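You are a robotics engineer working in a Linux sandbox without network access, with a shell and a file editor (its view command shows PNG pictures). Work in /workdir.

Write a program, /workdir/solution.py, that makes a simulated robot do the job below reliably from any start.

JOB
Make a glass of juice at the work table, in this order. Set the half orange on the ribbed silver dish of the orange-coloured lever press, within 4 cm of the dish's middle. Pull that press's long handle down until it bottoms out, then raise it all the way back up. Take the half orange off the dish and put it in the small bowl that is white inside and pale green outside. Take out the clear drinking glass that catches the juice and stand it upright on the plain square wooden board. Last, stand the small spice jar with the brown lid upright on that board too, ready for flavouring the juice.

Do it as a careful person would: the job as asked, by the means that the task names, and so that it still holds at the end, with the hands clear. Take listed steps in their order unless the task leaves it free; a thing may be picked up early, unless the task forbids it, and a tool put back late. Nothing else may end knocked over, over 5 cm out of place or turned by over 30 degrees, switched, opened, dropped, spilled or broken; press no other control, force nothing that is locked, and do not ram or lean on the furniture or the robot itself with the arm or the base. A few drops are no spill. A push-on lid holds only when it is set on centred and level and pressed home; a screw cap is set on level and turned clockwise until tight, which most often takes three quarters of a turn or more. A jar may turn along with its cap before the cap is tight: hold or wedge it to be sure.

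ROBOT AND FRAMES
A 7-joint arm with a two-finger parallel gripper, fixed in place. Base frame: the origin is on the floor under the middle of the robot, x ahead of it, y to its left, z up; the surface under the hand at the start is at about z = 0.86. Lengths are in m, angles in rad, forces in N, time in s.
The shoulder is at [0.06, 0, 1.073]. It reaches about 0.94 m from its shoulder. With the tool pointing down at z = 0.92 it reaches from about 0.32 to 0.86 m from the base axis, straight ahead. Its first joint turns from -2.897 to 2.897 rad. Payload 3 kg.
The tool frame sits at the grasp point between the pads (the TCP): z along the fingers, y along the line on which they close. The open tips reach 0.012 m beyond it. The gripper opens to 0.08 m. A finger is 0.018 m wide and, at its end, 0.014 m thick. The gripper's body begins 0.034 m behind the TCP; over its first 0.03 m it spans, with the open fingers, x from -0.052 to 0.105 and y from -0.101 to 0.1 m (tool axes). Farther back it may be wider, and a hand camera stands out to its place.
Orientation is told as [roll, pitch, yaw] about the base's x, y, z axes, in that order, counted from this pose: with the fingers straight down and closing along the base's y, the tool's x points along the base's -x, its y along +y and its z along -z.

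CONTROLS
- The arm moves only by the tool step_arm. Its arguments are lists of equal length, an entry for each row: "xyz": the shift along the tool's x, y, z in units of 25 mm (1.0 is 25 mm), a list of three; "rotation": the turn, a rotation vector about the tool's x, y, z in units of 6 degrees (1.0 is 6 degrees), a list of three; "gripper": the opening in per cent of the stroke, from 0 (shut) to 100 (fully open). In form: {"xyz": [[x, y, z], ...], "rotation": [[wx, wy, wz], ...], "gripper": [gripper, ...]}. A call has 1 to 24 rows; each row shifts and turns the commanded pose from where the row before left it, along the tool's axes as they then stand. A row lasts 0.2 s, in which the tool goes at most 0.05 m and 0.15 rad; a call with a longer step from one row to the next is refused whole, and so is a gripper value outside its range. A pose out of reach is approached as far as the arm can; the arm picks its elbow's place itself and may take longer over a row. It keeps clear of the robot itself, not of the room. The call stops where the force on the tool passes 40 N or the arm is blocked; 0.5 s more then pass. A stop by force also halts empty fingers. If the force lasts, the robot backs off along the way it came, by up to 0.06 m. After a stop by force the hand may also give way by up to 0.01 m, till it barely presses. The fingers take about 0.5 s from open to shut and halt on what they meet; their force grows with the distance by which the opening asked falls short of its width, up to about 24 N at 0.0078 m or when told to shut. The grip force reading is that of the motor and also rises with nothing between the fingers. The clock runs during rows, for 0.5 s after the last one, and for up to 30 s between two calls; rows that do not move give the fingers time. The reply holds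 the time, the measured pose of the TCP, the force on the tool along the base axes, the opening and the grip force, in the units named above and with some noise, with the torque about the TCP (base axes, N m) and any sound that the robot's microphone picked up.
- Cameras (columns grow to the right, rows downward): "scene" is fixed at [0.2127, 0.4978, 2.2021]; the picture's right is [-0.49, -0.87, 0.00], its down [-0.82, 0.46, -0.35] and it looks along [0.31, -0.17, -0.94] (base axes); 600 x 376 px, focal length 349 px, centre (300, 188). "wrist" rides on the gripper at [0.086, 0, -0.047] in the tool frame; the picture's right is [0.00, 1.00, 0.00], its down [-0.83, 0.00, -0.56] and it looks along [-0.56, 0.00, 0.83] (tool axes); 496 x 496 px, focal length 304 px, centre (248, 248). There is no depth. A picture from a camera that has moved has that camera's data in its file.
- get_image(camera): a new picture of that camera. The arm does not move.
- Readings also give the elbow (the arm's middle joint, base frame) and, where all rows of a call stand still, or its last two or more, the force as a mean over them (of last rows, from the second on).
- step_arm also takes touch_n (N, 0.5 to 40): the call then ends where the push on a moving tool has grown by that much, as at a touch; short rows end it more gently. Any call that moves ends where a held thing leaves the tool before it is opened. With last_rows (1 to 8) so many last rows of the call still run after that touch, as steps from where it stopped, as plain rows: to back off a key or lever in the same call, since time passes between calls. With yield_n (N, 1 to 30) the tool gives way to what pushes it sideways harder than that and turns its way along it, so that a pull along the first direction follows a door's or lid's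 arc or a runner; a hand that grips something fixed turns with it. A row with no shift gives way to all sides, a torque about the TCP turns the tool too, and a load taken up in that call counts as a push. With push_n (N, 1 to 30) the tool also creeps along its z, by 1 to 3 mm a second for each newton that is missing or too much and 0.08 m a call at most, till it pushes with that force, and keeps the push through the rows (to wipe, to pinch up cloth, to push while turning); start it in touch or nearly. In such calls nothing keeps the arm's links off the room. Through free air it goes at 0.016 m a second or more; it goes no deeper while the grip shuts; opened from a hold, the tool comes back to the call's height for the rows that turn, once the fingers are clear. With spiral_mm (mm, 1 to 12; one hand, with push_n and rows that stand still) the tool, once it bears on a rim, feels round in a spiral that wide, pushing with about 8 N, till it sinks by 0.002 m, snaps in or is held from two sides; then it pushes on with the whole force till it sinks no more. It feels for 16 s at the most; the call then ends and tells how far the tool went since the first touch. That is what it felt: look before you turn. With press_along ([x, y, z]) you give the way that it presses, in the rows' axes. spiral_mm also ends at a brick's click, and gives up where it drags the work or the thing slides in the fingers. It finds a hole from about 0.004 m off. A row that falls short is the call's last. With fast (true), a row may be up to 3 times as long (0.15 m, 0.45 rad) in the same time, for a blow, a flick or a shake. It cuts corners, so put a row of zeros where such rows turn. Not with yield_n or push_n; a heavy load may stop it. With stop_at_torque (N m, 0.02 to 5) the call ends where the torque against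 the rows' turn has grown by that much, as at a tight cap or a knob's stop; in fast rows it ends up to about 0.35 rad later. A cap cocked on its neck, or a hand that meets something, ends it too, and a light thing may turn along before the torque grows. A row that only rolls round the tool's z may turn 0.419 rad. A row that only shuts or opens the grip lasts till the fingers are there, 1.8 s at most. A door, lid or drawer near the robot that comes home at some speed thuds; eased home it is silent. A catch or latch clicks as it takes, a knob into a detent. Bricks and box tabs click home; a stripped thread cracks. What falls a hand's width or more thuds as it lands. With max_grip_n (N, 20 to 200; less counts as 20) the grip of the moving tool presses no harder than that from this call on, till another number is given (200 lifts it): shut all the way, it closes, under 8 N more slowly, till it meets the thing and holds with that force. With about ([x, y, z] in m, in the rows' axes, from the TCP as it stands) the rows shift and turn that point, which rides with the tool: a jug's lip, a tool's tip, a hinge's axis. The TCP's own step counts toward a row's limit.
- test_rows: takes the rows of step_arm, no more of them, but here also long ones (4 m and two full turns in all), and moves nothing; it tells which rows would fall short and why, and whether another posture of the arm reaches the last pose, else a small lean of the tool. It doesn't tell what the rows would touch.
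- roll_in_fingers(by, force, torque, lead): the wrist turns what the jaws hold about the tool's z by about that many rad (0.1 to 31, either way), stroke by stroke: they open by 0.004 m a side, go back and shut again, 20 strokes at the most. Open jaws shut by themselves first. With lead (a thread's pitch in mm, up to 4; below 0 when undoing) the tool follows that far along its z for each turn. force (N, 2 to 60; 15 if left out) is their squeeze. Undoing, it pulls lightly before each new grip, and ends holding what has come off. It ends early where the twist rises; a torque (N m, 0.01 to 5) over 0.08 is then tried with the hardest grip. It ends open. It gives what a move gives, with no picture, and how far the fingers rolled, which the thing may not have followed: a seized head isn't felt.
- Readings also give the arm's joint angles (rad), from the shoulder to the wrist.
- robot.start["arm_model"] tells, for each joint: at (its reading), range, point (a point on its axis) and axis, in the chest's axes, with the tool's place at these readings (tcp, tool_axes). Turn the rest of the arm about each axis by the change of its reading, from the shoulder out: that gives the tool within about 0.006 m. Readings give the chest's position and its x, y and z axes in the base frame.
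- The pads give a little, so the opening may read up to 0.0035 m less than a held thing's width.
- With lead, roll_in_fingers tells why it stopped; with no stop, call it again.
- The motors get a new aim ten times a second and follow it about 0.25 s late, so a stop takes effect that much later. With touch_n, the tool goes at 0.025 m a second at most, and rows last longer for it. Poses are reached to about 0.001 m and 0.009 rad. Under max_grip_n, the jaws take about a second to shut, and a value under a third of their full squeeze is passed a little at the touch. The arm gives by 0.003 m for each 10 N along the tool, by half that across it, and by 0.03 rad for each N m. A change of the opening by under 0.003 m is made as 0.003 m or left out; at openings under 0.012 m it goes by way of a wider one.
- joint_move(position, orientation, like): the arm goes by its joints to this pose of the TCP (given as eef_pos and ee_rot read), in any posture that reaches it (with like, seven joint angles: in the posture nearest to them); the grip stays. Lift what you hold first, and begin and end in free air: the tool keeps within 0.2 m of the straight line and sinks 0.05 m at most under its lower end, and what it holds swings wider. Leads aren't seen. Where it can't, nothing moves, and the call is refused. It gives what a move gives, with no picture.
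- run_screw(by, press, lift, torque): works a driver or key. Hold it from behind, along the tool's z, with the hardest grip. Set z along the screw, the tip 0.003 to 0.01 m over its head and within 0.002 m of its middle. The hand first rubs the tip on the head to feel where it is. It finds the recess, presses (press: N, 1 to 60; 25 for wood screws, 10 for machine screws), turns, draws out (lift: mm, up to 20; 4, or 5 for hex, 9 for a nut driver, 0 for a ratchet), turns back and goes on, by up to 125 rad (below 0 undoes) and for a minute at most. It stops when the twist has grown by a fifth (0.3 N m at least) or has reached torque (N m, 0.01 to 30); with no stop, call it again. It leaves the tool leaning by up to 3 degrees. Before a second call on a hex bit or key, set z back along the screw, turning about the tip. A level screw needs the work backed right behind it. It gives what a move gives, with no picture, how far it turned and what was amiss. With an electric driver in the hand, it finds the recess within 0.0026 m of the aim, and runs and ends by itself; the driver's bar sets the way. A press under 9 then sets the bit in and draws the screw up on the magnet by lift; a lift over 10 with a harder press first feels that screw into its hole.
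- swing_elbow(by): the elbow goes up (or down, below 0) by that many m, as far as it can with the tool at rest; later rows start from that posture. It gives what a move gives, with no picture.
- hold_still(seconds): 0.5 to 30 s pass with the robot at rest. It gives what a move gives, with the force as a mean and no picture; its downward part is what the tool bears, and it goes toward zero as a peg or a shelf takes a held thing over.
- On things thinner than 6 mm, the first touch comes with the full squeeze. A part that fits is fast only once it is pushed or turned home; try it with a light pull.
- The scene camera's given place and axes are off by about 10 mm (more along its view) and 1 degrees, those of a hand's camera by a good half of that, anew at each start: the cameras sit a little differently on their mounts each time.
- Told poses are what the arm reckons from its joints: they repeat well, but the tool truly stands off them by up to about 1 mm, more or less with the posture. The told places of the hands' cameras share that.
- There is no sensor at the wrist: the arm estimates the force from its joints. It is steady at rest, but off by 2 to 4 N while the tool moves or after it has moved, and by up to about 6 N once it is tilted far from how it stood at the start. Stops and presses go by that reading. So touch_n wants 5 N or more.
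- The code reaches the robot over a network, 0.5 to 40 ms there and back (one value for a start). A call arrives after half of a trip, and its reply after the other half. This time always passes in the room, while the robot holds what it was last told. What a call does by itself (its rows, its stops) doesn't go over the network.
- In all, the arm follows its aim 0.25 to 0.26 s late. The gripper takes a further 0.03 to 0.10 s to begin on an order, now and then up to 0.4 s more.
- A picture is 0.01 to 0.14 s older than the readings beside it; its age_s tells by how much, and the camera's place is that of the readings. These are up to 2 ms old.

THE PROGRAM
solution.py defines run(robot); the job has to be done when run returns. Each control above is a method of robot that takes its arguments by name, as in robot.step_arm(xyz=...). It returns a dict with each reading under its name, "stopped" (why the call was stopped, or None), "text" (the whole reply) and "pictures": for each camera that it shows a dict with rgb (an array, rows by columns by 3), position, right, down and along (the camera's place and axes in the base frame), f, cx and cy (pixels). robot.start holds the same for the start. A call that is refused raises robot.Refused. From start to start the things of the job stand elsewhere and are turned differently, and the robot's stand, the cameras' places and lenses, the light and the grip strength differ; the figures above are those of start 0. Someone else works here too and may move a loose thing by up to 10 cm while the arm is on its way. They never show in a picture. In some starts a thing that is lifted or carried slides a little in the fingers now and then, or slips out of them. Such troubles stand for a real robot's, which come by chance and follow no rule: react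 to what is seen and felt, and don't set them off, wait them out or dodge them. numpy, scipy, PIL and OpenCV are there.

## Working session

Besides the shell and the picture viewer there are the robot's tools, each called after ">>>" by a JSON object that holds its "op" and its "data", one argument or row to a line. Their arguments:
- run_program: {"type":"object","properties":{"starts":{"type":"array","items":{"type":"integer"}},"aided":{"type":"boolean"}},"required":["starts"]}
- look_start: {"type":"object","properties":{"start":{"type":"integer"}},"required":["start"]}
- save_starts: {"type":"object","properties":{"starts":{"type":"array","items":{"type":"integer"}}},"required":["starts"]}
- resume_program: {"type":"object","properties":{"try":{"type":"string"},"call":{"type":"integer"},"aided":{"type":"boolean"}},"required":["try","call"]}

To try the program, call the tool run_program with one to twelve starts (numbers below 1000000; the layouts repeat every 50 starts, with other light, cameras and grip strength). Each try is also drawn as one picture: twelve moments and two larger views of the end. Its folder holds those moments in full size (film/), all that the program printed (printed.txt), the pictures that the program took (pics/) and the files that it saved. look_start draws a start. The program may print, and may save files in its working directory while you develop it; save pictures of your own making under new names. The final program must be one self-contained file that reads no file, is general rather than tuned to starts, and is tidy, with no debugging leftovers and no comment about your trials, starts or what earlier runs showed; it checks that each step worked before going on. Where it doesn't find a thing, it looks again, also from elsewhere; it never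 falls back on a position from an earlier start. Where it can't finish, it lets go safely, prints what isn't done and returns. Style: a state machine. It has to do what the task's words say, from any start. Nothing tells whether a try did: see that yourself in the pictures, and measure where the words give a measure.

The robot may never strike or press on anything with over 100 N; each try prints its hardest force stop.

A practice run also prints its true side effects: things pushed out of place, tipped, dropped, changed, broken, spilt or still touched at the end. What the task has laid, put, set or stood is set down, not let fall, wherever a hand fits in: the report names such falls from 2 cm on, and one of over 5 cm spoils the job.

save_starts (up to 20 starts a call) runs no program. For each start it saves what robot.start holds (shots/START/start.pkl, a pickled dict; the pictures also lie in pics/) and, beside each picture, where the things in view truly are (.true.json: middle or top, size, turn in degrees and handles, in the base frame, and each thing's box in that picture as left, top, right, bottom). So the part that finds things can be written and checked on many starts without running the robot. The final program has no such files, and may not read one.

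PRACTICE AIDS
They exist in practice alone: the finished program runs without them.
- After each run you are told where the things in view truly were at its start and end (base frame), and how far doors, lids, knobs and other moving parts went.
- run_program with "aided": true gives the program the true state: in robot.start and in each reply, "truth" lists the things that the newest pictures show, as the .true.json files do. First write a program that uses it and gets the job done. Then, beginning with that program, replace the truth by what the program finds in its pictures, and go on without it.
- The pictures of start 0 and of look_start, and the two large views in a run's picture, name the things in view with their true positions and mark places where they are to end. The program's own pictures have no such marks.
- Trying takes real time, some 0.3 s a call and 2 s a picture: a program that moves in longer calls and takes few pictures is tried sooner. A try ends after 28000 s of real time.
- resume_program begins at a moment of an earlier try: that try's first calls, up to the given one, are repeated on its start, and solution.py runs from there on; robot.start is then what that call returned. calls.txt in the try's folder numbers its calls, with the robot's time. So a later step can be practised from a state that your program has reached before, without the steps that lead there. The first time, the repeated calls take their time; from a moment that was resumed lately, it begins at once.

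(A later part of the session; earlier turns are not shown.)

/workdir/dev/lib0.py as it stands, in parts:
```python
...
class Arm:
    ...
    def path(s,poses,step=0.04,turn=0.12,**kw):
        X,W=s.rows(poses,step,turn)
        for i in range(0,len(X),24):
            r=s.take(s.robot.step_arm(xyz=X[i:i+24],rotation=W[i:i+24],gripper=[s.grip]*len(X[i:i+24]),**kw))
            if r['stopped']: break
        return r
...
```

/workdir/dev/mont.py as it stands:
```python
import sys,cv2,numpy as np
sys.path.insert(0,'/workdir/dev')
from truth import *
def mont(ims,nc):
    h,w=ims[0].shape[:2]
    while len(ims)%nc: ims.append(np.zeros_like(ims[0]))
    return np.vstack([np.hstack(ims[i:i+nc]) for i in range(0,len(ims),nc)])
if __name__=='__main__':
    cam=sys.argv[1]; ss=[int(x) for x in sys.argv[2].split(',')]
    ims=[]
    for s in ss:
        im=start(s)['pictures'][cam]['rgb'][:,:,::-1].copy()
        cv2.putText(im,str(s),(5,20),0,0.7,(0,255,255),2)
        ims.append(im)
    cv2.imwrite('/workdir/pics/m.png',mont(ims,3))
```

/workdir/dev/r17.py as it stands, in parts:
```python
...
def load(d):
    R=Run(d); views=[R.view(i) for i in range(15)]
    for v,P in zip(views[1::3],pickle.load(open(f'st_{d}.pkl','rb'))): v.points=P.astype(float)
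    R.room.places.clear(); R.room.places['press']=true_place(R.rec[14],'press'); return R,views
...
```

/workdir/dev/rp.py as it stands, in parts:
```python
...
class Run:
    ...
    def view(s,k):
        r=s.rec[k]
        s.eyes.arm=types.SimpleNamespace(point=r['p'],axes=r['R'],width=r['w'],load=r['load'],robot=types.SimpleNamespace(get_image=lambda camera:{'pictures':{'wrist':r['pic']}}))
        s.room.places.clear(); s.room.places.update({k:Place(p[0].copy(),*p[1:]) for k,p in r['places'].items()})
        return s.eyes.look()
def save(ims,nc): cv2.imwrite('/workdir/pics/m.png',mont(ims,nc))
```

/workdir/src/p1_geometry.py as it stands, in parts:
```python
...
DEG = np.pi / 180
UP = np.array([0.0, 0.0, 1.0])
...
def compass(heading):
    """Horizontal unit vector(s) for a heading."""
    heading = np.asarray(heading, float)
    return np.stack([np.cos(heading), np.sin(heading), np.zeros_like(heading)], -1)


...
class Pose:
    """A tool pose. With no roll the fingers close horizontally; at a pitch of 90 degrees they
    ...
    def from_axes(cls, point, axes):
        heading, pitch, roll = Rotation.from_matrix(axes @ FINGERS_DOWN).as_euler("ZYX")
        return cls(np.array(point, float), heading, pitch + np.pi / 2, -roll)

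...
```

>>> {"op": "run_program", "data": {
  "starts": [45,17,43,0,1,2,4,6,9,14,20,24],
  "aided": true
}}

```text
start 45: the program ran to its end; ended at 298 s after 162 calls; force stops 0; side effects: none; picture: runs/034_start45/film.png
truly, at the start (base frame, m): orange half middle [0.321, 0.213, 0.878], turned 104.0 degrees; citrus press dish top [0.605, 0.28, 1.029], turned -90.0 degrees; citrus press lever middle [0.726, 0.28, 1.212], turned to -0.0 degrees (shut 0.0, open 106.0); muesli bowl middle [0.676, 0.124, 0.89], turned -149.0 degrees; juice glass middle [0.605, 0.28, 0.924], turned 90.0 degrees; fruit board top [0.383, 0.655, 0.871], turned -95.0 degrees; spice jar middle [0.448, -0.164, 0.903], turned -170.0 degrees
truly, at the end (base frame, m): orange half middle [0.675, 0.122, 0.9], turned -150.0 degrees; citrus press dish top [0.606, 0.281, 1.029], turned -91.0 degrees; citrus press lever middle [0.727, 0.28, 1.212], turned to -0.0 degrees (shut 0.0, open 106.0); muesli bowl middle [0.677, 0.123, 0.89], turned -149.0 degrees; juice glass middle [0.4, 0.702, 0.92], turned 154.0 degrees; fruit board top [0.383, 0.655, 0.871], turned -95.0 degrees; spice jar middle [0.353, 0.619, 0.915], turned -52.0 degrees; lid middle [0.353, 0.619, 0.954], turned -52.0 degrees; fruit board middle [0.383, 0.655, 0.866], turned -95.0 degrees; walnut middle [0.578, 0.584, 0.88], turned 90.0 degrees; walnut middle [0.584, 0.544, 0.88], turned 91.0 degrees; walnut middle [0.578, 0.496, 0.881], turned 90.0 degrees; nut tray middle [0.6, 0.54, 0.87], turned 90.0 degrees; walnut middle [0.623, 0.54, 0.881], turned 90.0 degrees
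truly, parts that move: citrus press lever turns from 0 (shut) to 106 (open) degrees: -0 at the start, -0 to 96.6 on the way, -0 at the end; oat flaker crank turns from 0 (shut) to 360 (open) degrees: 0 at the start, 0 to 0 on the way, 0 at the end; churn crank turns from 0 (shut) to 360 (open) degrees: -0 at the start, -0 to -0 on the way, -0 at the end; nutcracker lever turns from 0 (shut) to 106 (open) degrees: -0 at the start, -0 to -0 on the way, -0 at the end; churn paddle turns from 0 (shut) to 360 (open) degrees: -0 at the start, -0 to -0 on the way, -0 at the end
   15 take_orange see orange 0.2 31
take_orange: the orange is not where it was
   18 search find orange 1.27 1

start 17: the program ran to its end; ended at 294 s after 160 calls; force stops 0; side effects: orange half was let fall 2 cm into its place; picture: runs/034_start17/film.png
truly, at the start (base frame, m): orange half middle [0.462, 0.048, 0.878], turned 169.0 degrees; citrus press dish top [0.605, 0.23, 1.029], turned -90.0 degrees; citrus press lever middle [0.726, 0.23, 1.212], turned to -0.0 degrees (shut 0.0, open 106.0); muesli bowl middle [0.793, -0.043, 0.89], turned -19.0 degrees; juice glass middle [0.605, 0.23, 0.924], turned 90.0 degrees; fruit board top [0.362, 0.564, 0.871], turned 170.0 degrees; spice jar middle [0.486, -0.097, 0.903], turned 87.0 degrees
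truly, at the end (base frame, m): orange half middle [0.795, -0.044, 0.9], turned 59.0 degrees; citrus press dish top [0.603, 0.229, 1.029], turned -90.0 degrees; citrus press lever middle [0.725, 0.229, 1.212], turned to -0.0 degrees (shut 0.0, open 106.0); muesli bowl middle [0.793, -0.042, 0.89], turned -19.0 degrees; juice glass middle [0.391, 0.603, 0.92], turned 151.0 degrees; fruit board top [0.362, 0.564, 0.871], turned 170.0 degrees; spice jar middle [0.344, 0.521, 0.915], turned -168.0 degrees; lid middle [0.344, 0.521, 0.954], turned -168.0 degrees; fruit board middle [0.362, 0.564, 0.866], turned 170.0 degrees; walnut middle [0.578, 0.534, 0.88], turned 90.0 degrees; walnut middle [0.583, 0.495, 0.88], turned 91.0 degrees; walnut middle [0.578, 0.446, 0.881], turned 90.0 degrees; walnut middle [0.623, 0.49, 0.881], turned 90.0 degrees; nut tray middle [0.6, 0.49, 0.87], turned 90.0 degrees; walnut middle [0.631, 0.528, 0.878], turned 80.0 degrees; walnut middle [0.614, 0.444, 0.877], turned 98.0 degrees
truly, parts that move: citrus press lever turns from 0 (shut) to 106 (open) degrees: -0 at the start, -0 to 96.5 on the way, -0 at the end; oat flaker crank turns from 0 (shut) to 360 (open) degrees: 0 at the start, 0 to 0 on the way, 0 at the end; churn crank turns from 0 (shut) to 360 (open) degrees: -0 at the start, -0 to -0 on the way, -0 at the end; nutcracker lever turns from 0 (shut) to 106 (open) degrees: -0 at the start, -0 to -0 on the way, -0 at the end; churn paddle turns from 0 (shut) to 360 (open) degrees: -0 at the start, -0 to -0 on the way, -0 at the end
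   23 fill_bowl watch bowl 0.61 1
fill_bowl: the bowl is not where it was
   26 search find bowl 1.92 2 
   41 final_check see board 1.19 28

start 43: the program ran to its end; ended at 292 s after 161 calls; force stops 1, the hardest at 40 N; side effects: none; picture: runs/034_start43/film.png
truly, at the start (base frame, m): orange half middle [0.49, 0.13, 0.878], turned -10.0 degrees; citrus press dish top [0.605, 0.28, 1.029], turned -90.0 degrees; citrus press lever middle [0.726, 0.28, 1.212], turned to -0.0 degrees (shut 0.0, open 106.0); muesli bowl middle [0.757, 0.007, 0.89], turned -113.0 degrees; juice glass middle [0.605, 0.28, 0.924], turned 90.0 degrees; fruit board top [0.356, 0.586, 0.871], turned -164.0 degrees; spice jar middle [0.457, -0.002, 0.903], turned -83.0 degrees
truly, at the end (base frame, m): orange half middle [0.759, 0.005, 0.9], turned -142.0 degrees; citrus press dish top [0.607, 0.284, 1.029], turned -92.0 degrees; citrus press lever middle [0.729, 0.279, 1.212], turned to -0.0 degrees (shut 0.0, open 106.0); muesli bowl middle [0.756, 0.007, 0.89], turned -112.0 degrees; juice glass middle [0.372, 0.629, 0.92], turned 154.0 degrees; fruit board top [0.356, 0.586, 0.871], turned -165.0 degrees; spice jar middle [0.324, 0.544, 0.915], turned 11.0 degrees; lid middle [0.324, 0.544, 0.954], turned 11.0 degrees; fruit board middle [0.356, 0.586, 0.866], turned -165.0 degrees; walnut middle [0.584, 0.544, 0.88], turned 91.0 degrees; walnut middle [0.578, 0.496, 0.881], turned 90.0 degrees; walnut middle [0.578, 0.584, 0.88], turned 90.0 degrees; walnut middle [0.623, 0.54, 0.881], turned 90.0 degrees; walnut middle [0.614, 0.494, 0.877], turned 98.0 degrees; nut tray middle [0.6, 0.54, 0.87], turned 90.0 degrees; walnut middle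 [0.631, 0.578, 0.878], turned 80.0 degrees
truly, parts that move: citrus press lever turns from 0 (shut) to 106 (open) degrees: -0 at the start, -0 to 96.4 on the way, -0 at the end; oat flaker crank turns from 0 (shut) to 360 (open) degrees: 0 at the start, 0 to 0 on the way, 0 at the end; churn crank turns from 0 (shut) to 360 (open) degrees: -0 at the start, -0 to -0 on the way, -0 at the end; nutcracker lever turns from 0 (shut) to 106 (open) degrees: -0 at the start, -0 to -0 on the way, -0 at the end; churn paddle turns from 0 (shut) to 360 (open) degrees: -0 at the start, -0 to -0 on the way, -0 at the end
   23 fill_bowl watch bowl 0.16 27
fill_bowl: the bowl is not where it was
   26 search find bowl 1.92 2 
   28 fill_bowl watch bowl 0.19 21
  stop fill_bowl 191.9 [0.757 0.007 0.922] [ 2.2 -0.3  1.4] 0.0704 stopped in row 1: the force on the tool passed its
   34 stand_glass see board 1.47 9

start 0: the program ran to its end; ended at 292 s after 161 calls; force stops 0; side effects: none; picture: runs/034_start0/film.png
truly, at the start (base frame, m): orange half middle [0.415, 0.175, 0.878], turned -29.0 degrees; citrus press dish top [0.655, 0.33, 1.029], turned -90.0 degrees; citrus press lever middle [0.776, 0.33, 1.212], turned to -0.0 degrees (shut 0.0, open 106.0); muesli bowl middle [0.86, 0.138, 0.89], turned -126.0 degrees; juice glass middle [0.655, 0.33, 0.924], turned 90.0 degrees; fruit board top [0.412, 0.697, 0.871], turned -86.0 degrees; spice jar middle [0.563, -0.104, 0.903], turned -54.0 degrees
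truly, at the end (base frame, m): orange half middle [0.864, 0.137, 0.9], turned -161.0 degrees; citrus press dish top [0.655, 0.33, 1.029], turned -90.0 degrees; citrus press lever middle [0.776, 0.33, 1.212], turned to -0.0 degrees (shut 0.0, open 106.0); muesli bowl middle [0.86, 0.138, 0.89], turned -126.0 degrees; juice glass middle [0.428, 0.733, 0.92], turned 163.0 degrees; fruit board top [0.412, 0.697, 0.871], turned -86.0 degrees; spice jar middle [0.384, 0.647, 0.915], turned 34.0 degrees; lid middle [0.384, 0.647, 0.954], turned 34.0 degrees; fruit board middle [0.412, 0.697, 0.866], turned -86.0 degrees; walnut middle [0.628, 0.634, 0.88], turned 90.0 degrees; walnut middle [0.634, 0.594, 0.88], turned 91.0 degrees; walnut middle [0.628, 0.546, 0.881], turned 90.0 degrees
truly, parts that move: citrus press lever turns from 0 (shut) to 106 (open) degrees: -0 at the start, -0 to 96.4 on the way, -0 at the end; churn crank turns from 0 (shut) to 360 (open) degrees: -0 at the start, -0 to -0 on the way, -0 at the end; oat flaker crank turns from 0 (shut) to 360 (open) degrees: 0 at the start, 0 to 0 on the way, 0 at the end; nutcracker lever turns from 0 (shut) to 106 (open) degrees: -0 at the start, -0 to -0 on the way, -0 at the end; churn paddle turns from 0 (shut) to 360 (open) degrees: -0 at the start, -0 to -0 on the way, -0 at the end
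   14 survey find board 1.4 9 
   19 squeeze lever  2 0
   23 fill_bowl watch bowl 0.0 2
fill_bowl: the bowl is not where it was
   26 search find bowl 1.85 4 
   34 stand_glass see board 1.49 9
   41 final_check see board 1.09 13

start 1: the program ran to its end; ended at 293 s after 160 calls; force stops 0; side effects: none; picture: runs/034_start1/film.png
truly, at the start (base frame, m): orange half middle [0.42, 0.16, 0.878], turned 62.0 degrees; citrus press dish top [0.605, 0.33, 1.029], turned -90.0 degrees; citrus press lever middle [0.726, 0.33, 1.212], turned to -0.0 degrees (shut 0.0, open 106.0); muesli bowl middle [0.687, 0.086, 0.89], turned -163.0 degrees; juice glass middle [0.605, 0.33, 0.924], turned 90.0 degrees; fruit board top [0.368, 0.519, 0.871], turned 75.0 degrees; spice jar middle [0.605, -0.027, 0.903], turned 3.0 degrees
truly, at the end (base frame, m): orange half middle [0.687, 0.086, 0.9], turned -67.0 degrees; citrus press dish top [0.605, 0.33, 1.029], turned -90.0 degrees; citrus press lever middle [0.726, 0.33, 1.212], turned to -0.0 degrees (shut 0.0, open 106.0); muesli bowl middle [0.687, 0.086, 0.89], turned -163.0 degrees; juice glass middle [0.389, 0.555, 0.92], turned 150.0 degrees; fruit board top [0.368, 0.519, 0.871], turned 75.0 degrees; spice jar middle [0.341, 0.474, 0.915], turned 35.0 degrees; lid middle [0.341, 0.474, 0.954], turned 35.0 degrees; fruit board middle [0.368, 0.519, 0.866], turned 75.0 degrees; walnut middle [0.578, 0.546, 0.881], turned 90.0 degrees; citrus press middle [0.55, 0.33, 0.976], turned -90.0 degrees; walnut middle [0.584, 0.594, 0.88], turned 91.0 degrees; walnut middle [0.614, 0.544, 0.877], turned 98.0 degrees; walnut middle [0.578, 0.634, 0.88], turned 90.0 degrees; walnut middle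 [0.623, 0.59, 0.881], turned 90.0 degrees; nut tray middle [0.6, 0.59, 0.87], turned 90.0 degrees
truly, parts that move: citrus press lever turns from 0 (shut) to 106 (open) degrees: -0 at the start, -0 to 96.4 on the way, -0 at the end; oat flaker crank turns from 0 (shut) to 360 (open) degrees: 0 at the start, 0 to 0 on the way, 0 at the end; churn crank turns from 0 (shut) to 360 (open) degrees: -0 at the start, -0 to -0 on the way, -0 at the end; nutcracker lever turns from 0 (shut) to 106 (open) degrees: -0 at the start, -0 to -0 on the way, -0 at the end; churn paddle turns from 0 (shut) to 360 (open) degrees: -0 at the start, -0 to -0 on the way, -0 at the end
   15 take_orange see orange 0.0 83
take_orange: the orange is not where it was
   18 search find orange 1.74 2 
   22 squeeze lever  2 0
   23 squeeze lever  2 0

start 2: the program ran to its end; ended at 280 s after 150 calls; force stops 0; side effects: none; picture: runs/034_start2/film.png
truly, at the start (base frame, m): orange half middle [0.3, 0.206, 0.878], turned -1.0 degrees; citrus press dish top [0.605, 0.28, 1.029], turned -90.0 degrees; citrus press lever middle [0.726, 0.28, 1.212], turned to -0.0 degrees (shut 0.0, open 106.0); muesli bowl middle [0.801, 0.091, 0.89], turned -22.0 degrees; juice glass middle [0.605, 0.28, 0.924], turned 90.0 degrees; fruit board top [0.372, 0.567, 0.871], turned 24.0 degrees; spice jar middle [0.597, 0.138, 0.903], turned 118.0 degrees
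truly, at the end (base frame, m): orange half middle [0.8, 0.091, 0.9], turned -170.0 degrees; citrus press dish top [0.605, 0.28, 1.029], turned -90.0 degrees; citrus press lever middle [0.726, 0.28, 1.212], turned to -0.0 degrees (shut 0.0, open 106.0); muesli bowl middle [0.801, 0.092, 0.89], turned -22.0 degrees; juice glass middle [0.388, 0.605, 0.92], turned 156.0 degrees; fruit board top [0.372, 0.567, 0.871], turned 24.0 degrees; spice jar middle [0.344, 0.522, 0.915], turned 91.0 degrees; lid middle [0.344, 0.522, 0.954], turned 91.0 degrees; fruit board middle [0.372, 0.567, 0.866], turned 24.0 degrees; walnut middle [0.584, 0.544, 0.88], turned 91.0 degrees; walnut middle [0.578, 0.496, 0.881], turned 90.0 degrees; walnut middle [0.578, 0.584, 0.88], turned 90.0 degrees; walnut middle [0.623, 0.54, 0.881], turned 90.0 degrees; walnut middle [0.614, 0.494, 0.877], turned 98.0 degrees; nut tray middle [0.6, 0.54, 0.87], turned 90.0 degrees; walnut middle [0.631, 0.578, 0.878], turned 80.0 degrees
truly, parts that move: citrus press lever turns from 0 (shut) to 106 (open) degrees: -0 at the start, -0 to 96.5 on the way, -0 at the end; oat flaker crank turns from 0 (shut) to 360 (open) degrees: 0 at the start, 0 to 0 on the way, 0 at the end; churn crank turns from 0 (shut) to 360 (open) degrees: -0 at the start, -0 to -0 on the way, -0 at the end; nutcracker lever turns from 0 (shut) to 106 (open) degrees: -0 at the start, -0 to -0 on the way, -0 at the end; churn paddle turns from 0 (shut) to 360 (open) degrees: -0 at the start, -0 to -0 on the way, -0 at the end
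   14 survey find board 1.34 10

start 4: the program ran to its end; ended at 267 s after 146 calls; force stops 0; side effects: none; picture: runs/034_start4/film.png
truly, at the start (base frame, m): orange half middle [0.425, 0.136, 0.878], turned -108.0 degrees; citrus press dish top [0.605, 0.28, 1.029], turned -90.0 degrees; citrus press lever middle [0.726, 0.28, 1.212], turned to -0.0 degrees (shut 0.0, open 106.0); muesli bowl middle [0.745, 0.108, 0.89], turned -126.0 degrees; juice glass middle [0.605, 0.28, 0.924], turned 90.0 degrees; fruit board top [0.345, 0.499, 0.871], turned -53.0 degrees; spice jar middle [0.452, 0.035, 0.903], turned -128.0 degrees
truly, at the end (base frame, m): orange half middle [0.747, 0.108, 0.9], turned -15.0 degrees; citrus press dish top [0.606, 0.281, 1.029], turned -91.0 degrees; citrus press lever middle [0.727, 0.28, 1.212], turned to -0.0 degrees (shut 0.0, open 106.0); muesli bowl middle [0.745, 0.108, 0.89], turned -126.0 degrees; juice glass middle [0.361, 0.533, 0.92], turned 150.0 degrees; fruit board top [0.345, 0.499, 0.871], turned -53.0 degrees; spice jar middle [0.317, 0.45, 0.915], turned -103.0 degrees; lid middle [0.317, 0.45, 0.954], turned -103.0 degrees; fruit board middle [0.345, 0.499, 0.866], turned -53.0 degrees; walnut middle [0.578, 0.496, 0.881], turned 90.0 degrees; walnut middle [0.584, 0.544, 0.88], turned 91.0 degrees; citrus press middle [0.551, 0.282, 0.976], turned -91.0 degrees; walnut middle [0.578, 0.584, 0.88], turned 90.0 degrees; walnut middle [0.614, 0.494, 0.877], turned 98.0 degrees; walnut middle [0.623, 0.54, 0.881], turned 90.0 degrees; nut tray middle [0.6, 0.54, 0.87], turned 90.0 degrees
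truly, parts that move: citrus press lever turns from 0 (shut) to 106 (open) degrees: -0 at the start, -0 to 96.4 on the way, -0 at the end; oat flaker crank turns from 0 (shut) to 360 (open) degrees: 0 at the start, 0 to 0 on the way, 0 at the end; churn crank turns from 0 (shut) to 360 (open) degrees: -0 at the start, -0 to -0 on the way, -0 at the end; nutcracker lever turns from 0 (shut) to 106 (open) degrees: -0 at the start, -0 to -0 on the way, -0 at the end; churn paddle turns from 0 (shut) to 360 (open) degrees: -0 at the start, -0 to -0 on the way, -0 at the end

start 6: the program ran to its end; ended at 279 s after 150 calls; force stops 0; side effects: none; picture: runs/034_start6/film.png
truly, at the start (base frame, m): orange half middle [0.48, 0.136, 0.878], turned -178.0 degrees; citrus press dish top [0.655, 0.28, 1.029], turned -90.0 degrees; citrus press lever middle [0.776, 0.28, 1.212], turned to -0.0 degrees (shut 0.0, open 106.0); muesli bowl middle [0.766, 0.116, 0.89], turned 22.0 degrees; juice glass middle [0.655, 0.28, 0.924], turned 90.0 degrees; fruit board top [0.393, 0.673, 0.871], turned 108.0 degrees; spice jar middle [0.542, -0.134, 0.903], turned 156.0 degrees
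truly, at the end (base frame, m): orange half middle [0.768, 0.117, 0.9], turned 114.0 degrees; citrus press dish top [0.656, 0.282, 1.029], turned -91.0 degrees; citrus press lever middle [0.778, 0.279, 1.212], turned to -0.0 degrees (shut 0.0, open 106.0); muesli bowl middle [0.766, 0.116, 0.89], turned 22.0 degrees; juice glass middle [0.409, 0.715, 0.92], turned 154.0 degrees; fruit board top [0.393, 0.673, 0.871], turned 108.0 degrees; spice jar middle [0.365, 0.632, 0.915], turned -96.0 degrees; lid middle [0.365, 0.632, 0.954], turned -96.0 degrees; fruit board middle [0.393, 0.673, 0.866], turned 108.0 degrees; walnut middle [0.628, 0.584, 0.88], turned 90.0 degrees
truly, parts that move: citrus press lever turns from 0 (shut) to 106 (open) degrees: -0 at the start, -0 to 96.4 on the way, -0 at the end; oat flaker crank turns from 0 (shut) to 360 (open) degrees: 0 at the start, 0 to 0 on the way, 0 at the end; churn crank turns from 0 (shut) to 360 (open) degrees: -0 at the start, -0 to -0 on the way, -0 at the end; nutcracker lever turns from 0 (shut) to 106 (open) degrees: -0 at the start, -0 to -0 on the way, -0 at the end; churn paddle turns from 0 (shut) to 360 (open) degrees: -0 at the start, -0 to -0 on the way, -0 at the end

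start 9: the program ran to its end; ended at 273 s after 149 calls; force stops 0; side effects: none; picture: runs/034_start9/film.png
truly, at the start (base frame, m): orange half middle [0.293, 0.305, 0.878], turned 92.0 degrees; citrus press dish top [0.605, 0.33, 1.029], turned -90.0 degrees; citrus press lever middle [0.726, 0.33, 1.212], turned to -0.0 degrees (shut 0.0, open 106.0); muesli bowl middle [0.631, 0.163, 0.89], turned 76.0 degrees; juice glass middle [0.605, 0.33, 0.924], turned 90.0 degrees; fruit board top [0.382, 0.694, 0.871], turned 178.0 degrees; spice jar middle [0.349, 0.144, 0.903], turned 136.0 degrees
truly, at the end (base frame, m): orange half middle [0.631, 0.162, 0.9], turned -28.0 degrees; citrus press dish top [0.605, 0.33, 1.029], turned -90.0 degrees; citrus press lever middle [0.726, 0.33, 1.212], turned to -0.0 degrees (shut 0.0, open 106.0); muesli bowl middle [0.631, 0.162, 0.89], turned 76.0 degrees; juice glass middle [0.393, 0.737, 0.92], turned 166.0 degrees; fruit board top [0.382, 0.694, 0.871], turned 177.0 degrees; spice jar middle [0.374, 0.645, 0.915], turned 19.0 degrees; lid middle [0.374, 0.645, 0.954], turned 19.0 degrees; fruit board middle [0.382, 0.694, 0.866], turned 177.0 degrees; walnut middle [0.578, 0.634, 0.88], turned 90.0 degrees; walnut middle [0.584, 0.594, 0.88], turned 91.0 degrees; walnut middle [0.578, 0.546, 0.881], turned 90.0 degrees; nut tray middle [0.6, 0.59, 0.87], turned 90.0 degrees; walnut middle [0.623, 0.59, 0.881], turned 90.0 degrees; walnut middle [0.614, 0.544, 0.877], turned 98.0 degrees; walnut middle [0.631, 0.628, 0.878], turned 80.0 degrees
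truly, parts that move: citrus press lever turns from 0 (shut) to 106 (open) degrees: -0 at the start, -0 to 96.3 on the way, -0 at the end; oat flaker crank turns from 0 (shut) to 360 (open) degrees: 0 at the start, 0 to 0 on the way, 0 at the end; churn crank turns from 0 (shut) to 360 (open) degrees: -0 at the start, -0 to -0 on the way, -0 at the end; nutcracker lever turns from 0 (shut) to 106 (open) degrees: -0 at the start, -0 to -0 on the way, -0 at the end; churn paddle turns from 0 (shut) to 360 (open) degrees: -0 at the start, -0 to -0 on the way, -0 at the end

start 14: the program ran to its end; ended at 269 s after 148 calls; force stops 0; side effects: none; picture: runs/034_start14/film.png
truly, at the start (base frame, m): orange half middle [0.462, 0.163, 0.878], turned -42.0 degrees; citrus press dish top [0.655, 0.33, 1.029], turned -90.0 degrees; citrus press lever middle [0.776, 0.33, 1.212], turned to -0.0 degrees (shut 0.0, open 106.0); muesli bowl middle [0.606, 0.163, 0.89], turned -6.0 degrees; juice glass middle [0.655, 0.33, 0.924], turned 90.0 degrees; fruit board top [0.43, 0.776, 0.871], turned -65.0 degrees; spice jar middle [0.492, 0.016, 0.903], turned -98.0 degrees
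truly, at the end (base frame, m): orange half middle [0.605, 0.163, 0.9], turned 13.0 degrees; citrus press dish top [0.655, 0.331, 1.029], turned -90.0 degrees; citrus press lever middle [0.777, 0.33, 1.212], turned to -0.0 degrees (shut 0.0, open 106.0); muesli bowl middle [0.606, 0.163, 0.89], turned -6.0 degrees; juice glass middle [0.445, 0.815, 0.92], turned 175.0 degrees; fruit board top [0.43, 0.776, 0.871], turned -65.0 degrees; spice jar middle [0.425, 0.723, 0.915], turned -70.0 degrees; lid middle [0.425, 0.723, 0.954], turned -70.0 degrees; fruit board middle [0.43, 0.776, 0.866], turned -65.0 degrees; walnut middle [0.628, 0.546, 0.881], turned 90.0 degrees; walnut middle [0.633, 0.595, 0.88], turned 91.0 degrees; walnut middle [0.628, 0.634, 0.88], turned 90.0 degrees
truly, parts that move: citrus press lever turns from 0 (shut) to 106 (open) degrees: -0 at the start, -0 to 96.4 on the way, -0 at the end; oat flaker crank turns from 0 (shut) to 360 (open) degrees: 0 at the start, 0 to 0 on the way, 0 at the end; churn crank turns from 0 (shut) to 360 (open) degrees: -0 at the start, -0 to -0 on the way, -0 at the end; nutcracker lever turns from 0 (shut) to 106 (open) degrees: -0 at the start, -0 to -0 on the way, -0 at the end; churn paddle turns from 0 (shut) to 360 (open) degrees: -0 at the start, -0 to -0 on the way, -0 at the end
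   36 final_check see board 1.19 15

start 20: the program ran to its end; ended at 944 s after 784 calls; force stops 0; side effects: none; picture: runs/034_start20/film.png
truly, at the start (base frame, m): orange half middle [0.317, 0.091, 0.878], turned -6.0 degrees; citrus press dish top [0.605, 0.18, 1.029], turned -90.0 degrees; citrus press lever middle [0.726, 0.18, 1.212], turned to -0.0 degrees (shut 0.0, open 106.0); muesli bowl middle [0.791, 0.091, 0.89], turned 180.0 degrees; juice glass middle [0.605, 0.18, 0.924], turned 90.0 degrees; fruit board top [0.336, 0.634, 0.871], turned 3.0 degrees; spice jar middle [0.298, -0.106, 0.903], turned -58.0 degrees
truly, at the end (base frame, m): citrus press dish top [0.605, 0.18, 1.029], turned -90.0 degrees; citrus press lever middle [0.726, 0.18, 1.212], turned to -0.0 degrees (shut 0.0, open 106.0); muesli bowl middle [0.791, 0.091, 0.89], turned 180.0 degrees; juice glass middle [0.605, 0.18, 0.924], turned 90.0 degrees; fruit board top [0.336, 0.634, 0.871], turned 3.0 degrees; spice jar middle [0.298, -0.106, 0.903], turned -58.0 degrees
truly, parts that move: citrus press lever turns from 0 (shut) to 106 (open) degrees: -0 at the start, -0 to -0 on the way, -0 at the end; oat flaker crank turns from 0 (shut) to 360 (open) degrees: 0 at the start, 0 to 0 on the way, 0 at the end
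  stop take_orange 62.0 [0.316 0.091 0.956] [ 0.6 -0.9 -1.9] 0.0563 stopped in row 7: the held thing left the tool; th
take_orange: the orange has left the fingers
   19 search find orange 0.0 -1 
   22 search find orange 0.0 -1 
   25 search find orange 0.0 -1 
   43 search find orange 0.0 -1 
   58 search find orange 0.0 -1 
search: the orange is nowhere to be seen
   61 search find orange 0.0 -1 
   64 search find orange 0.0 -1 
   67 search find orange 0.0 -1 
   85 search find orange 0.0 -1 
   100 search find orange 0.0 -1 
search: the orange is nowhere to be seen
   103 search find orange 0.0 -1 
   106 search find orange 0.0 -1 
   109 search find orange 0.0 -1 
   127 search find orange 0.0 -1 
   142 search find orange 0.0 -1 
search: the orange is nowhere to be seen
   145 search find orange 0.0 -1 
   148 search find orange 0.0 -1 
   151 search find orange 0.0 -1 
   169 search find orange 0.0 -1 
   184 search find orange 0.0 -1 
search: the orange is nowhere to be seen
   187 search find orange 0.0 -1 
   190 search find orange 0.0 -1 
   193 search find orange 0.0 -1 
   211 search find orange 0.0 -1 
   226 search find orange 0.0 -1 
search: the orange is nowhere to be seen
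   229 search find orange 0.0 -1 
   232 search find orange 0.0 -1 
   235 search find orange 0.0 -1 
   253 search find orange 0.0 -1 
   268 search find orange 0.0 -1 
search: the orange is nowhere to be seen
   271 search find orange 0.0 -1 
   274 search find orange 0.0 -1 
   277 search find orange 0.0 -1 
   295 search find orange 0.0 -1 
   310 search find orange 0.0 -1 
search: the orange is nowhere to be seen
   313 search find orange 0.0 -1 
   316 search find orange 0.0 -1 
   319 search find orange 0.0 -1 
   337 search find orange 0.0 -1 
   352 search find orange 0.0 -1 
search: the orange is nowhere to be seen
Not done: pressing the half orange, putting it in the bowl, standing the glass on the board, standing the jar on the board, the final check

start 24: the program ran to its end; ended at 280 s after 152 calls; force stops 0; side effects: none; picture: runs/034_start24/film.png
truly, at the start (base frame, m): orange half middle [0.39, 0.141, 0.878], turned -145.0 degrees; citrus press dish top [0.605, 0.28, 1.029], turned -90.0 degrees; citrus press lever middle [0.726, 0.28, 1.212], turned to -0.0 degrees (shut 0.0, open 106.0); muesli bowl middle [0.814, 0.03, 0.89], turned 24.0 degrees; juice glass middle [0.605, 0.28, 0.924], turned 90.0 degrees; fruit board top [0.362, 0.489, 0.871], turned 26.0 degrees; spice jar middle [0.378, -0.011, 0.903], turned 11.0 degrees
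truly, at the end (base frame, m): orange half middle [0.816, 0.029, 0.899], turned 38.0 degrees; citrus press dish top [0.606, 0.282, 1.029], turned -91.0 degrees; citrus press lever middle [0.727, 0.28, 1.212], turned to -0.0 degrees (shut 0.0, open 106.0); muesli bowl middle [0.814, 0.03, 0.89], turned 24.0 degrees; juice glass middle [0.351, 0.532, 0.92], turned 108.0 degrees; fruit board top [0.362, 0.489, 0.871], turned 26.0 degrees; spice jar middle [0.362, 0.438, 0.915], turned 53.0 degrees; lid middle [0.362, 0.438, 0.954], turned 53.0 degrees; fruit board middle [0.362, 0.489, 0.866], turned 26.0 degrees; walnut middle [0.578, 0.496, 0.881], turned 90.0 degrees; walnut middle [0.583, 0.545, 0.88], turned 91.0 degrees; citrus press middle [0.551, 0.283, 0.976], turned -91.0 degrees; walnut middle [0.614, 0.494, 0.877], turned 98.0 degrees; walnut middle [0.578, 0.584, 0.88], turned 90.0 degrees; walnut middle [0.623, 0.54, 0.881], turned 90.0 degrees; nut tray middle [0.6, 0.54, 0.87], turned 90.0 degrees
truly, parts that move: citrus press lever turns from 0 (shut) to 106 (open) degrees: -0 at the start, -0 to 97.1 on the way, -0 at the end; oat flaker crank turns from 0 (shut) to 360 (open) degrees: 0 at the start, 0 to 0 on the way, 0 at the end; churn crank turns from 0 (shut) to 360 (open) degrees: -0 at the start, -0 to -0 on the way, -0 at the end; nutcracker lever turns from 0 (shut) to 106 (open) degrees: -0 at the start, -0 to -0 on the way, -0 at the end; churn paddle turns from 0 (shut) to 360 (open) degrees: -0 at the start, -0 to -0 on the way, -0 at the end
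   36 final_check see board 1.02 3
```

```bash
cd /workdir/dev; cat l3.py; python - <<'E'
from rp import *
R=Run('034_start20')
for l in R.LOG:
    if 55<l[0]<72: print(l[0],l[1],l[2].round(3),l[3],l[4],l[5],(l[6] or '')[:100],l[8].get('orange half'))
R2=Run('034_start43')
for l in R2.LOG:
    if 185<l[0]<198: print(l[0],l[1],l[2].round(4),l[3],l[4],l[5],(l[6] or '')[:200])
save([R.view(k).rgb[:,:,::-1] for k in (15,16,18,21,24,33)],3)
E
grep -n "62\.\|61\.\|60\." ../runs/034_start20/calls.txt | head -5; ls ../runs/034_start20/film
```

```text
import pickle,sys,glob,numpy as np
sys.path.insert(0,'/workdir')
N={'orange':'orange half','glass':'juice glass','jar':'spice jar'}
for d in sys.argv[1:]:
    L=pickle.load(open(d+'/log.pkl','rb'))[0]; out=[]; prev=None; t0=0
    for t,st,p,f,w,g,stop,q,tr in L:
        held=None
        for n,k in N.items():
            if k in tr and tr[k][0] and np.linalg.norm(np.array(tr[k][0])-p)<0.06 and g>5 and 0.03<w<0.074: held=n
        if held:
            c=np.array(tr[N[held]][0]); dz=p[2]-c[2]
            if prev is None or prev[0]!=held: t0=t; z0=p[2]
            elif abs(dz-prev[1])>0.0022 or abs(w-prev[2])>0.0008: out.append(f"{held[0]}:{st[:6]} +{t-t0:.0f}s h{(p[2]-z0)*100:.0f} dz{(dz-prev[1])*1000:.0f} w{prev[2]*1000:.1f}>{w*1000:.1f} t{tr[N[held]][1]}")
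            prev=(held,dz,w)
        else:
            if prev and stop and 'left the' in stop: out.append(f"DROP {prev[0]} {st[:6]} +{t-t0:.0f}s h{(p[2]-z0)*100:.0f} w{prev[2]*1000:.1f}>{w*1000:.1f}")
            prev=None
    out=[o for o in out if not ('fill_b' in o and 'DROP' not in o and abs(float(o.split('>')[1].split()[0])-float(o.split(' w')[1].split('>')[0]))<0.8)]
    print(d.split('/')[-1],' | '.join(out))
55.4 take_orange [0.316 0.091 0.916] [ 0.9 -1.4 -0.6] 0.0801 0.0  ([0.317, 0.091, 0.878], 0, None)
58.2 take_orange [0.316 0.092 0.875] [ 0.5 -0.5 -0.3] 0.0801 0.0  ([0.317, 0.091, 0.878], 0, None)
59.9 take_orange [0.316 0.092 0.875] [ 2.  -0.7 -0.1] 0.0678 20.2  ([0.316, 0.092, 0.879], 0, None)
62.0 take_orange [0.316 0.091 0.956] [ 0.6 -0.9 -1.9] 0.0563 0.2 stopped in row 7: the held thing left the tool; the commanded pose is now the measured one ([0.24, 0.064, 0.878], 145, None)
63.1 recover [0.316 0.091 0.956] [ 0.6 -1.  -1.9] 0.0801 0.1  ([0.62, -0.096, 0.25], 138, None)
64.1 recover [0.316 0.091 0.956] [ 0.7 -1.1 -1.9] 0.0801 0.1  ([0.683, -0.118, 0.244], 174, None)
65.0 recover [0.316 0.091 0.956] [ 0.7 -1.1 -1.9] 0.0801 0.1  ([0.684, -0.116, 0.243], 180, None)
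71.0 search [0.303 0.068 1.174] [-0.6 -1.3 -1.1] 0.0801 0.0  ([0.684, -0.116, 0.243], 180, None)
186.0 fill_bowl [0.6975 0.0408 1.0101] [ 2.7  0.8 -1.3] 0.0664 19.2 
188.8 fill_bowl [0.7567 0.0064 0.9432] [ 2.4 -0.3 -0.3] 0.0664 19.4 
191.2 fill_bowl [0.7568 0.0069 0.9208] [ 2.5 -1.3 -1.3] 0.0664 19.7 
191.9 fill_bowl [0.757 0.007 0.922] [ 2.2 -0.3  1.4] 0.0704 0.0 stopped in row 1: the force on the tool passed its limit at 40 N (the readings are from after the stop); the commanded pose is now the measured one
193.5 fill_bowl [0.7569 0.007  0.9217] [ 2.6 -0.9 -0.2] 0.0656 0.1 
194.4 fill_bowl [0.7569 0.007  0.9218] [ 2.6 -0.8 -0.2] 0.0656 0.0 
196.7 fill_bowl [0.6965 0.0409 1.0096] [ 1.4 -0.2 -1.1] 0.0656 0.0 
197.8 fill_bowl [0.6965 0.0409 1.0095] [ 1.5 -0.2 -1.2] 0.0796 0.1 
37:37 62.0 s step_arm
125:125 160.4 s step_arm
126:126 160.5 s get_image
208:208 262.1 s step_arm
209:209 262.1 s get_image
00_0s.png
01_54s.png
02_76s.png
03_119s.png
04_173s.png
05_217s.png
06_313s.png
07_390s.png
08_556s.png
09_765s.png
10_850s.png
11_944s.png
```

View /workdir/pics/m.png

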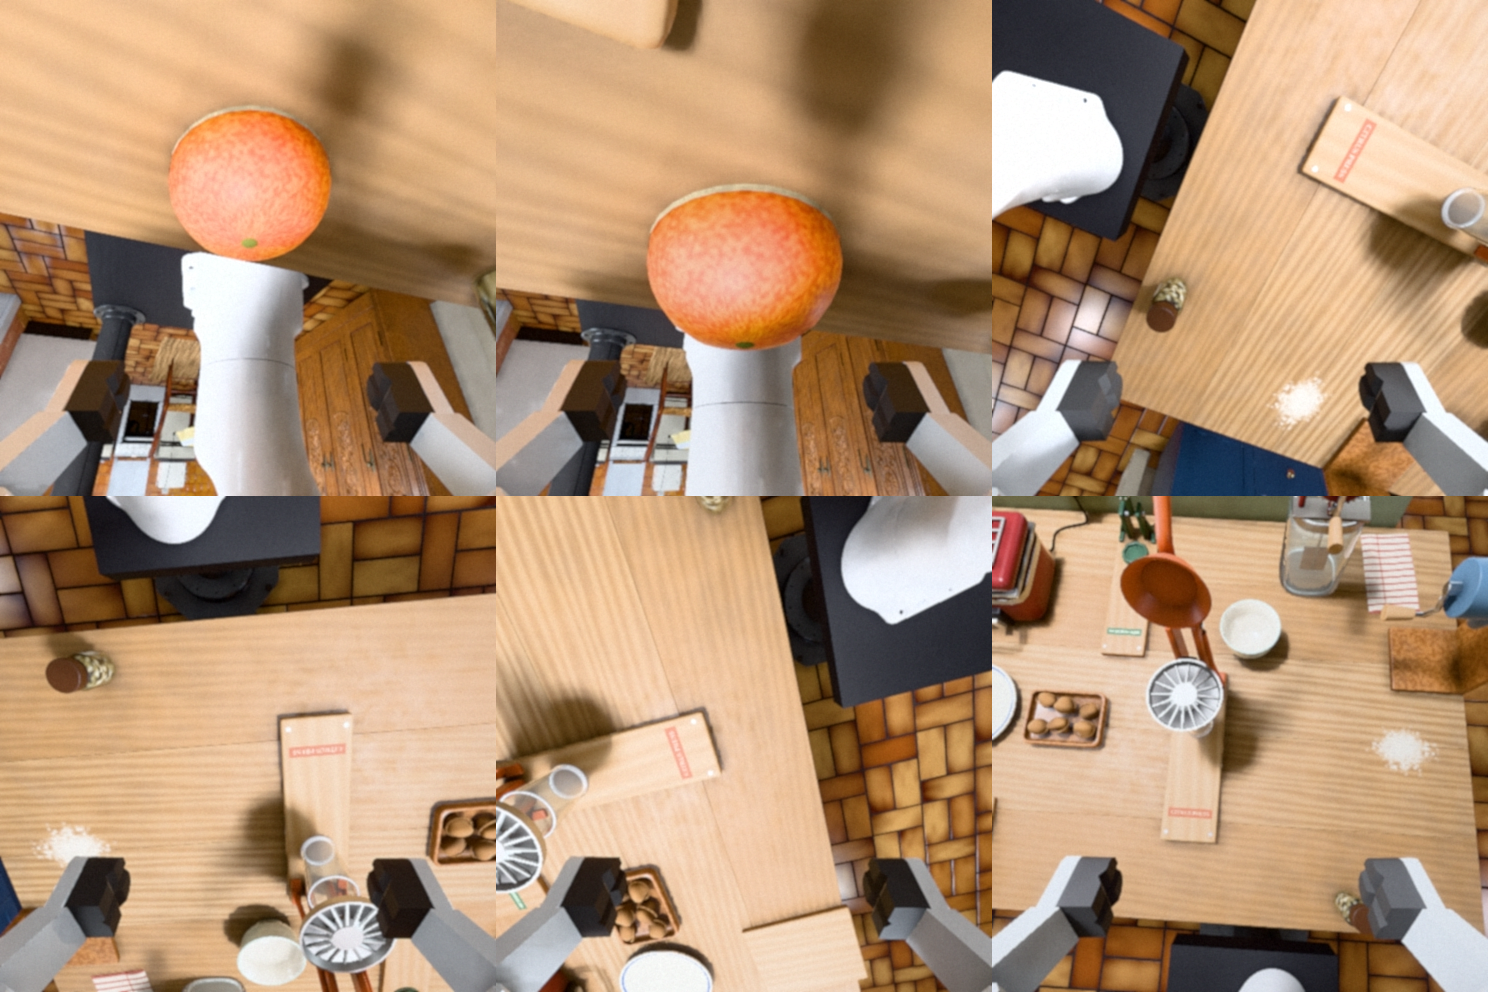

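```bash
cd /workdir/dev; cat > r39.py <<'E'
import pickle,sys,glob,numpy as np
sys.path.insert(0,'/workdir')
from rp import *
for d in sorted(glob.glob('../runs/0[23]*')):
    try: L=pickle.load(open(d+'/log.pkl','rb'))[0]; rec=None
    except Exception: continue
    if not(len(L) and len(L[0])==9): continue
    for i,l in enumerate(L):
        if l[6] and 'left the' in l[6] and (l[5]<2 or l[4]<0.03 or L[i+1][1]=='recover'):
            rec=rec or pickle.load(open(d+'/rec.pkl','rb')); r=[r for r in rec if r['t']<l[0]][-1]; P=Pose.from_axes(r['p'],r['R'])
            n='spice jar' if 'jar' in l[1] else 'juice glass' if 'glass' in l[1] else 'orange half'
            a=compass(P.heading); b=np.cross(UP,a); out=[]
            for j in (i,i+2,i+4):
                c,t,_=L[j][8][n]; c=np.array(c)-l[2]; out.append('(%.0f %.0f %.0f t%s)'%(c@a*1000,c@b*1000,c[2]*1000,t))
            print(d[8:],l[1],n[:6],'pitch %.0f'%(P.pitch/DEG),'z %.3f'%l[2][2],'w %.3f>%.3f'%(L[i-1][4],l[4]),*out)
E
python r39.py
```

```text
Traceback (most recent call last):
  File "/workdir/dev/r39.py", line 9, in <module>
    if l[6] and 'left the' in l[6] and (l[5]<2 or l[4]<0.03 or L[i+1][1]=='recover'):
                                                               ~^^^^^
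IndexError: list index out of range
```

```bash
cd /workdir/dev; sed -i 's/for i,l in enumerate(L):/for i,l in enumerate(L[:-5]):/' r39.py; python r39.py
```

```text
027_start28 take_orange orange pitch 70 z 1.097 w 0.066>0.055 (32 3 -203 t0) (32 3 -203 t0) (32 3 -203 t0)
028_start5 take_orange orange pitch 70 z 0.955 w 0.068>0.055 (-3 -1 -77 t0) (-3 -1 -77 t0) (-3 -1 -77 t0)
029_start16 take_orange orange pitch 70 z 1.088 w 0.068>0.050 (-265 -22 -205 t6) (-268 -25 -210 t0) (-268 -25 -210 t0)
029_start22 take_orange orange pitch 70 z 0.938 w 0.068>0.064 (0 -3 -60 t0) (0 -3 -60 t0) (0 -3 -60 t0)
029_start22 load_press orange pitch 70 z 0.969 w 0.068>0.044 (39 -102 -84 t136) (38 -88 -90 t178) (38 -88 -90 t178)
029_start23 load_press orange pitch 70 z 1.018 w 0.068>0.048 (21 6 -140 t0) (21 6 -140 t0) (21 6 -140 t0)
029_start8 take_jar spice  pitch 90 z 0.985 w 0.044>0.000 (-2 -0 -82 t0) (-2 -0 -82 t0) (-2 -0 -82 t0)
031_start32 take_glass juice  pitch 170 z 0.964 w 0.066>0.000 (-66 1 -40 t0) (-66 1 -40 t0) (-66 1 -40 t0)
032_start22 take_orange orange pitch 70 z 0.924 w 0.068>0.060 (-1 -2 -46 t0) (-1 -2 -46 t0) (-1 -2 -46 t0)
032_start27 take_jar spice  pitch 90 z 1.005 w 0.043>0.000 (11 -82 -123 t90) (10 -82 -123 t90) (10 -82 -123 t90)
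032_start37 take_jar spice  pitch 90 z 0.986 w 0.043>0.000 (-0 -5 -83 t0) (-0 -5 -83 t0) (-0 -5 -83 t0)
034_start20 take_orange orange pitch 70 z 0.956 w 0.068>0.056 (81 1 -78 t145) (-278 319 -712 t174) (-279 317 -713 t180)
```

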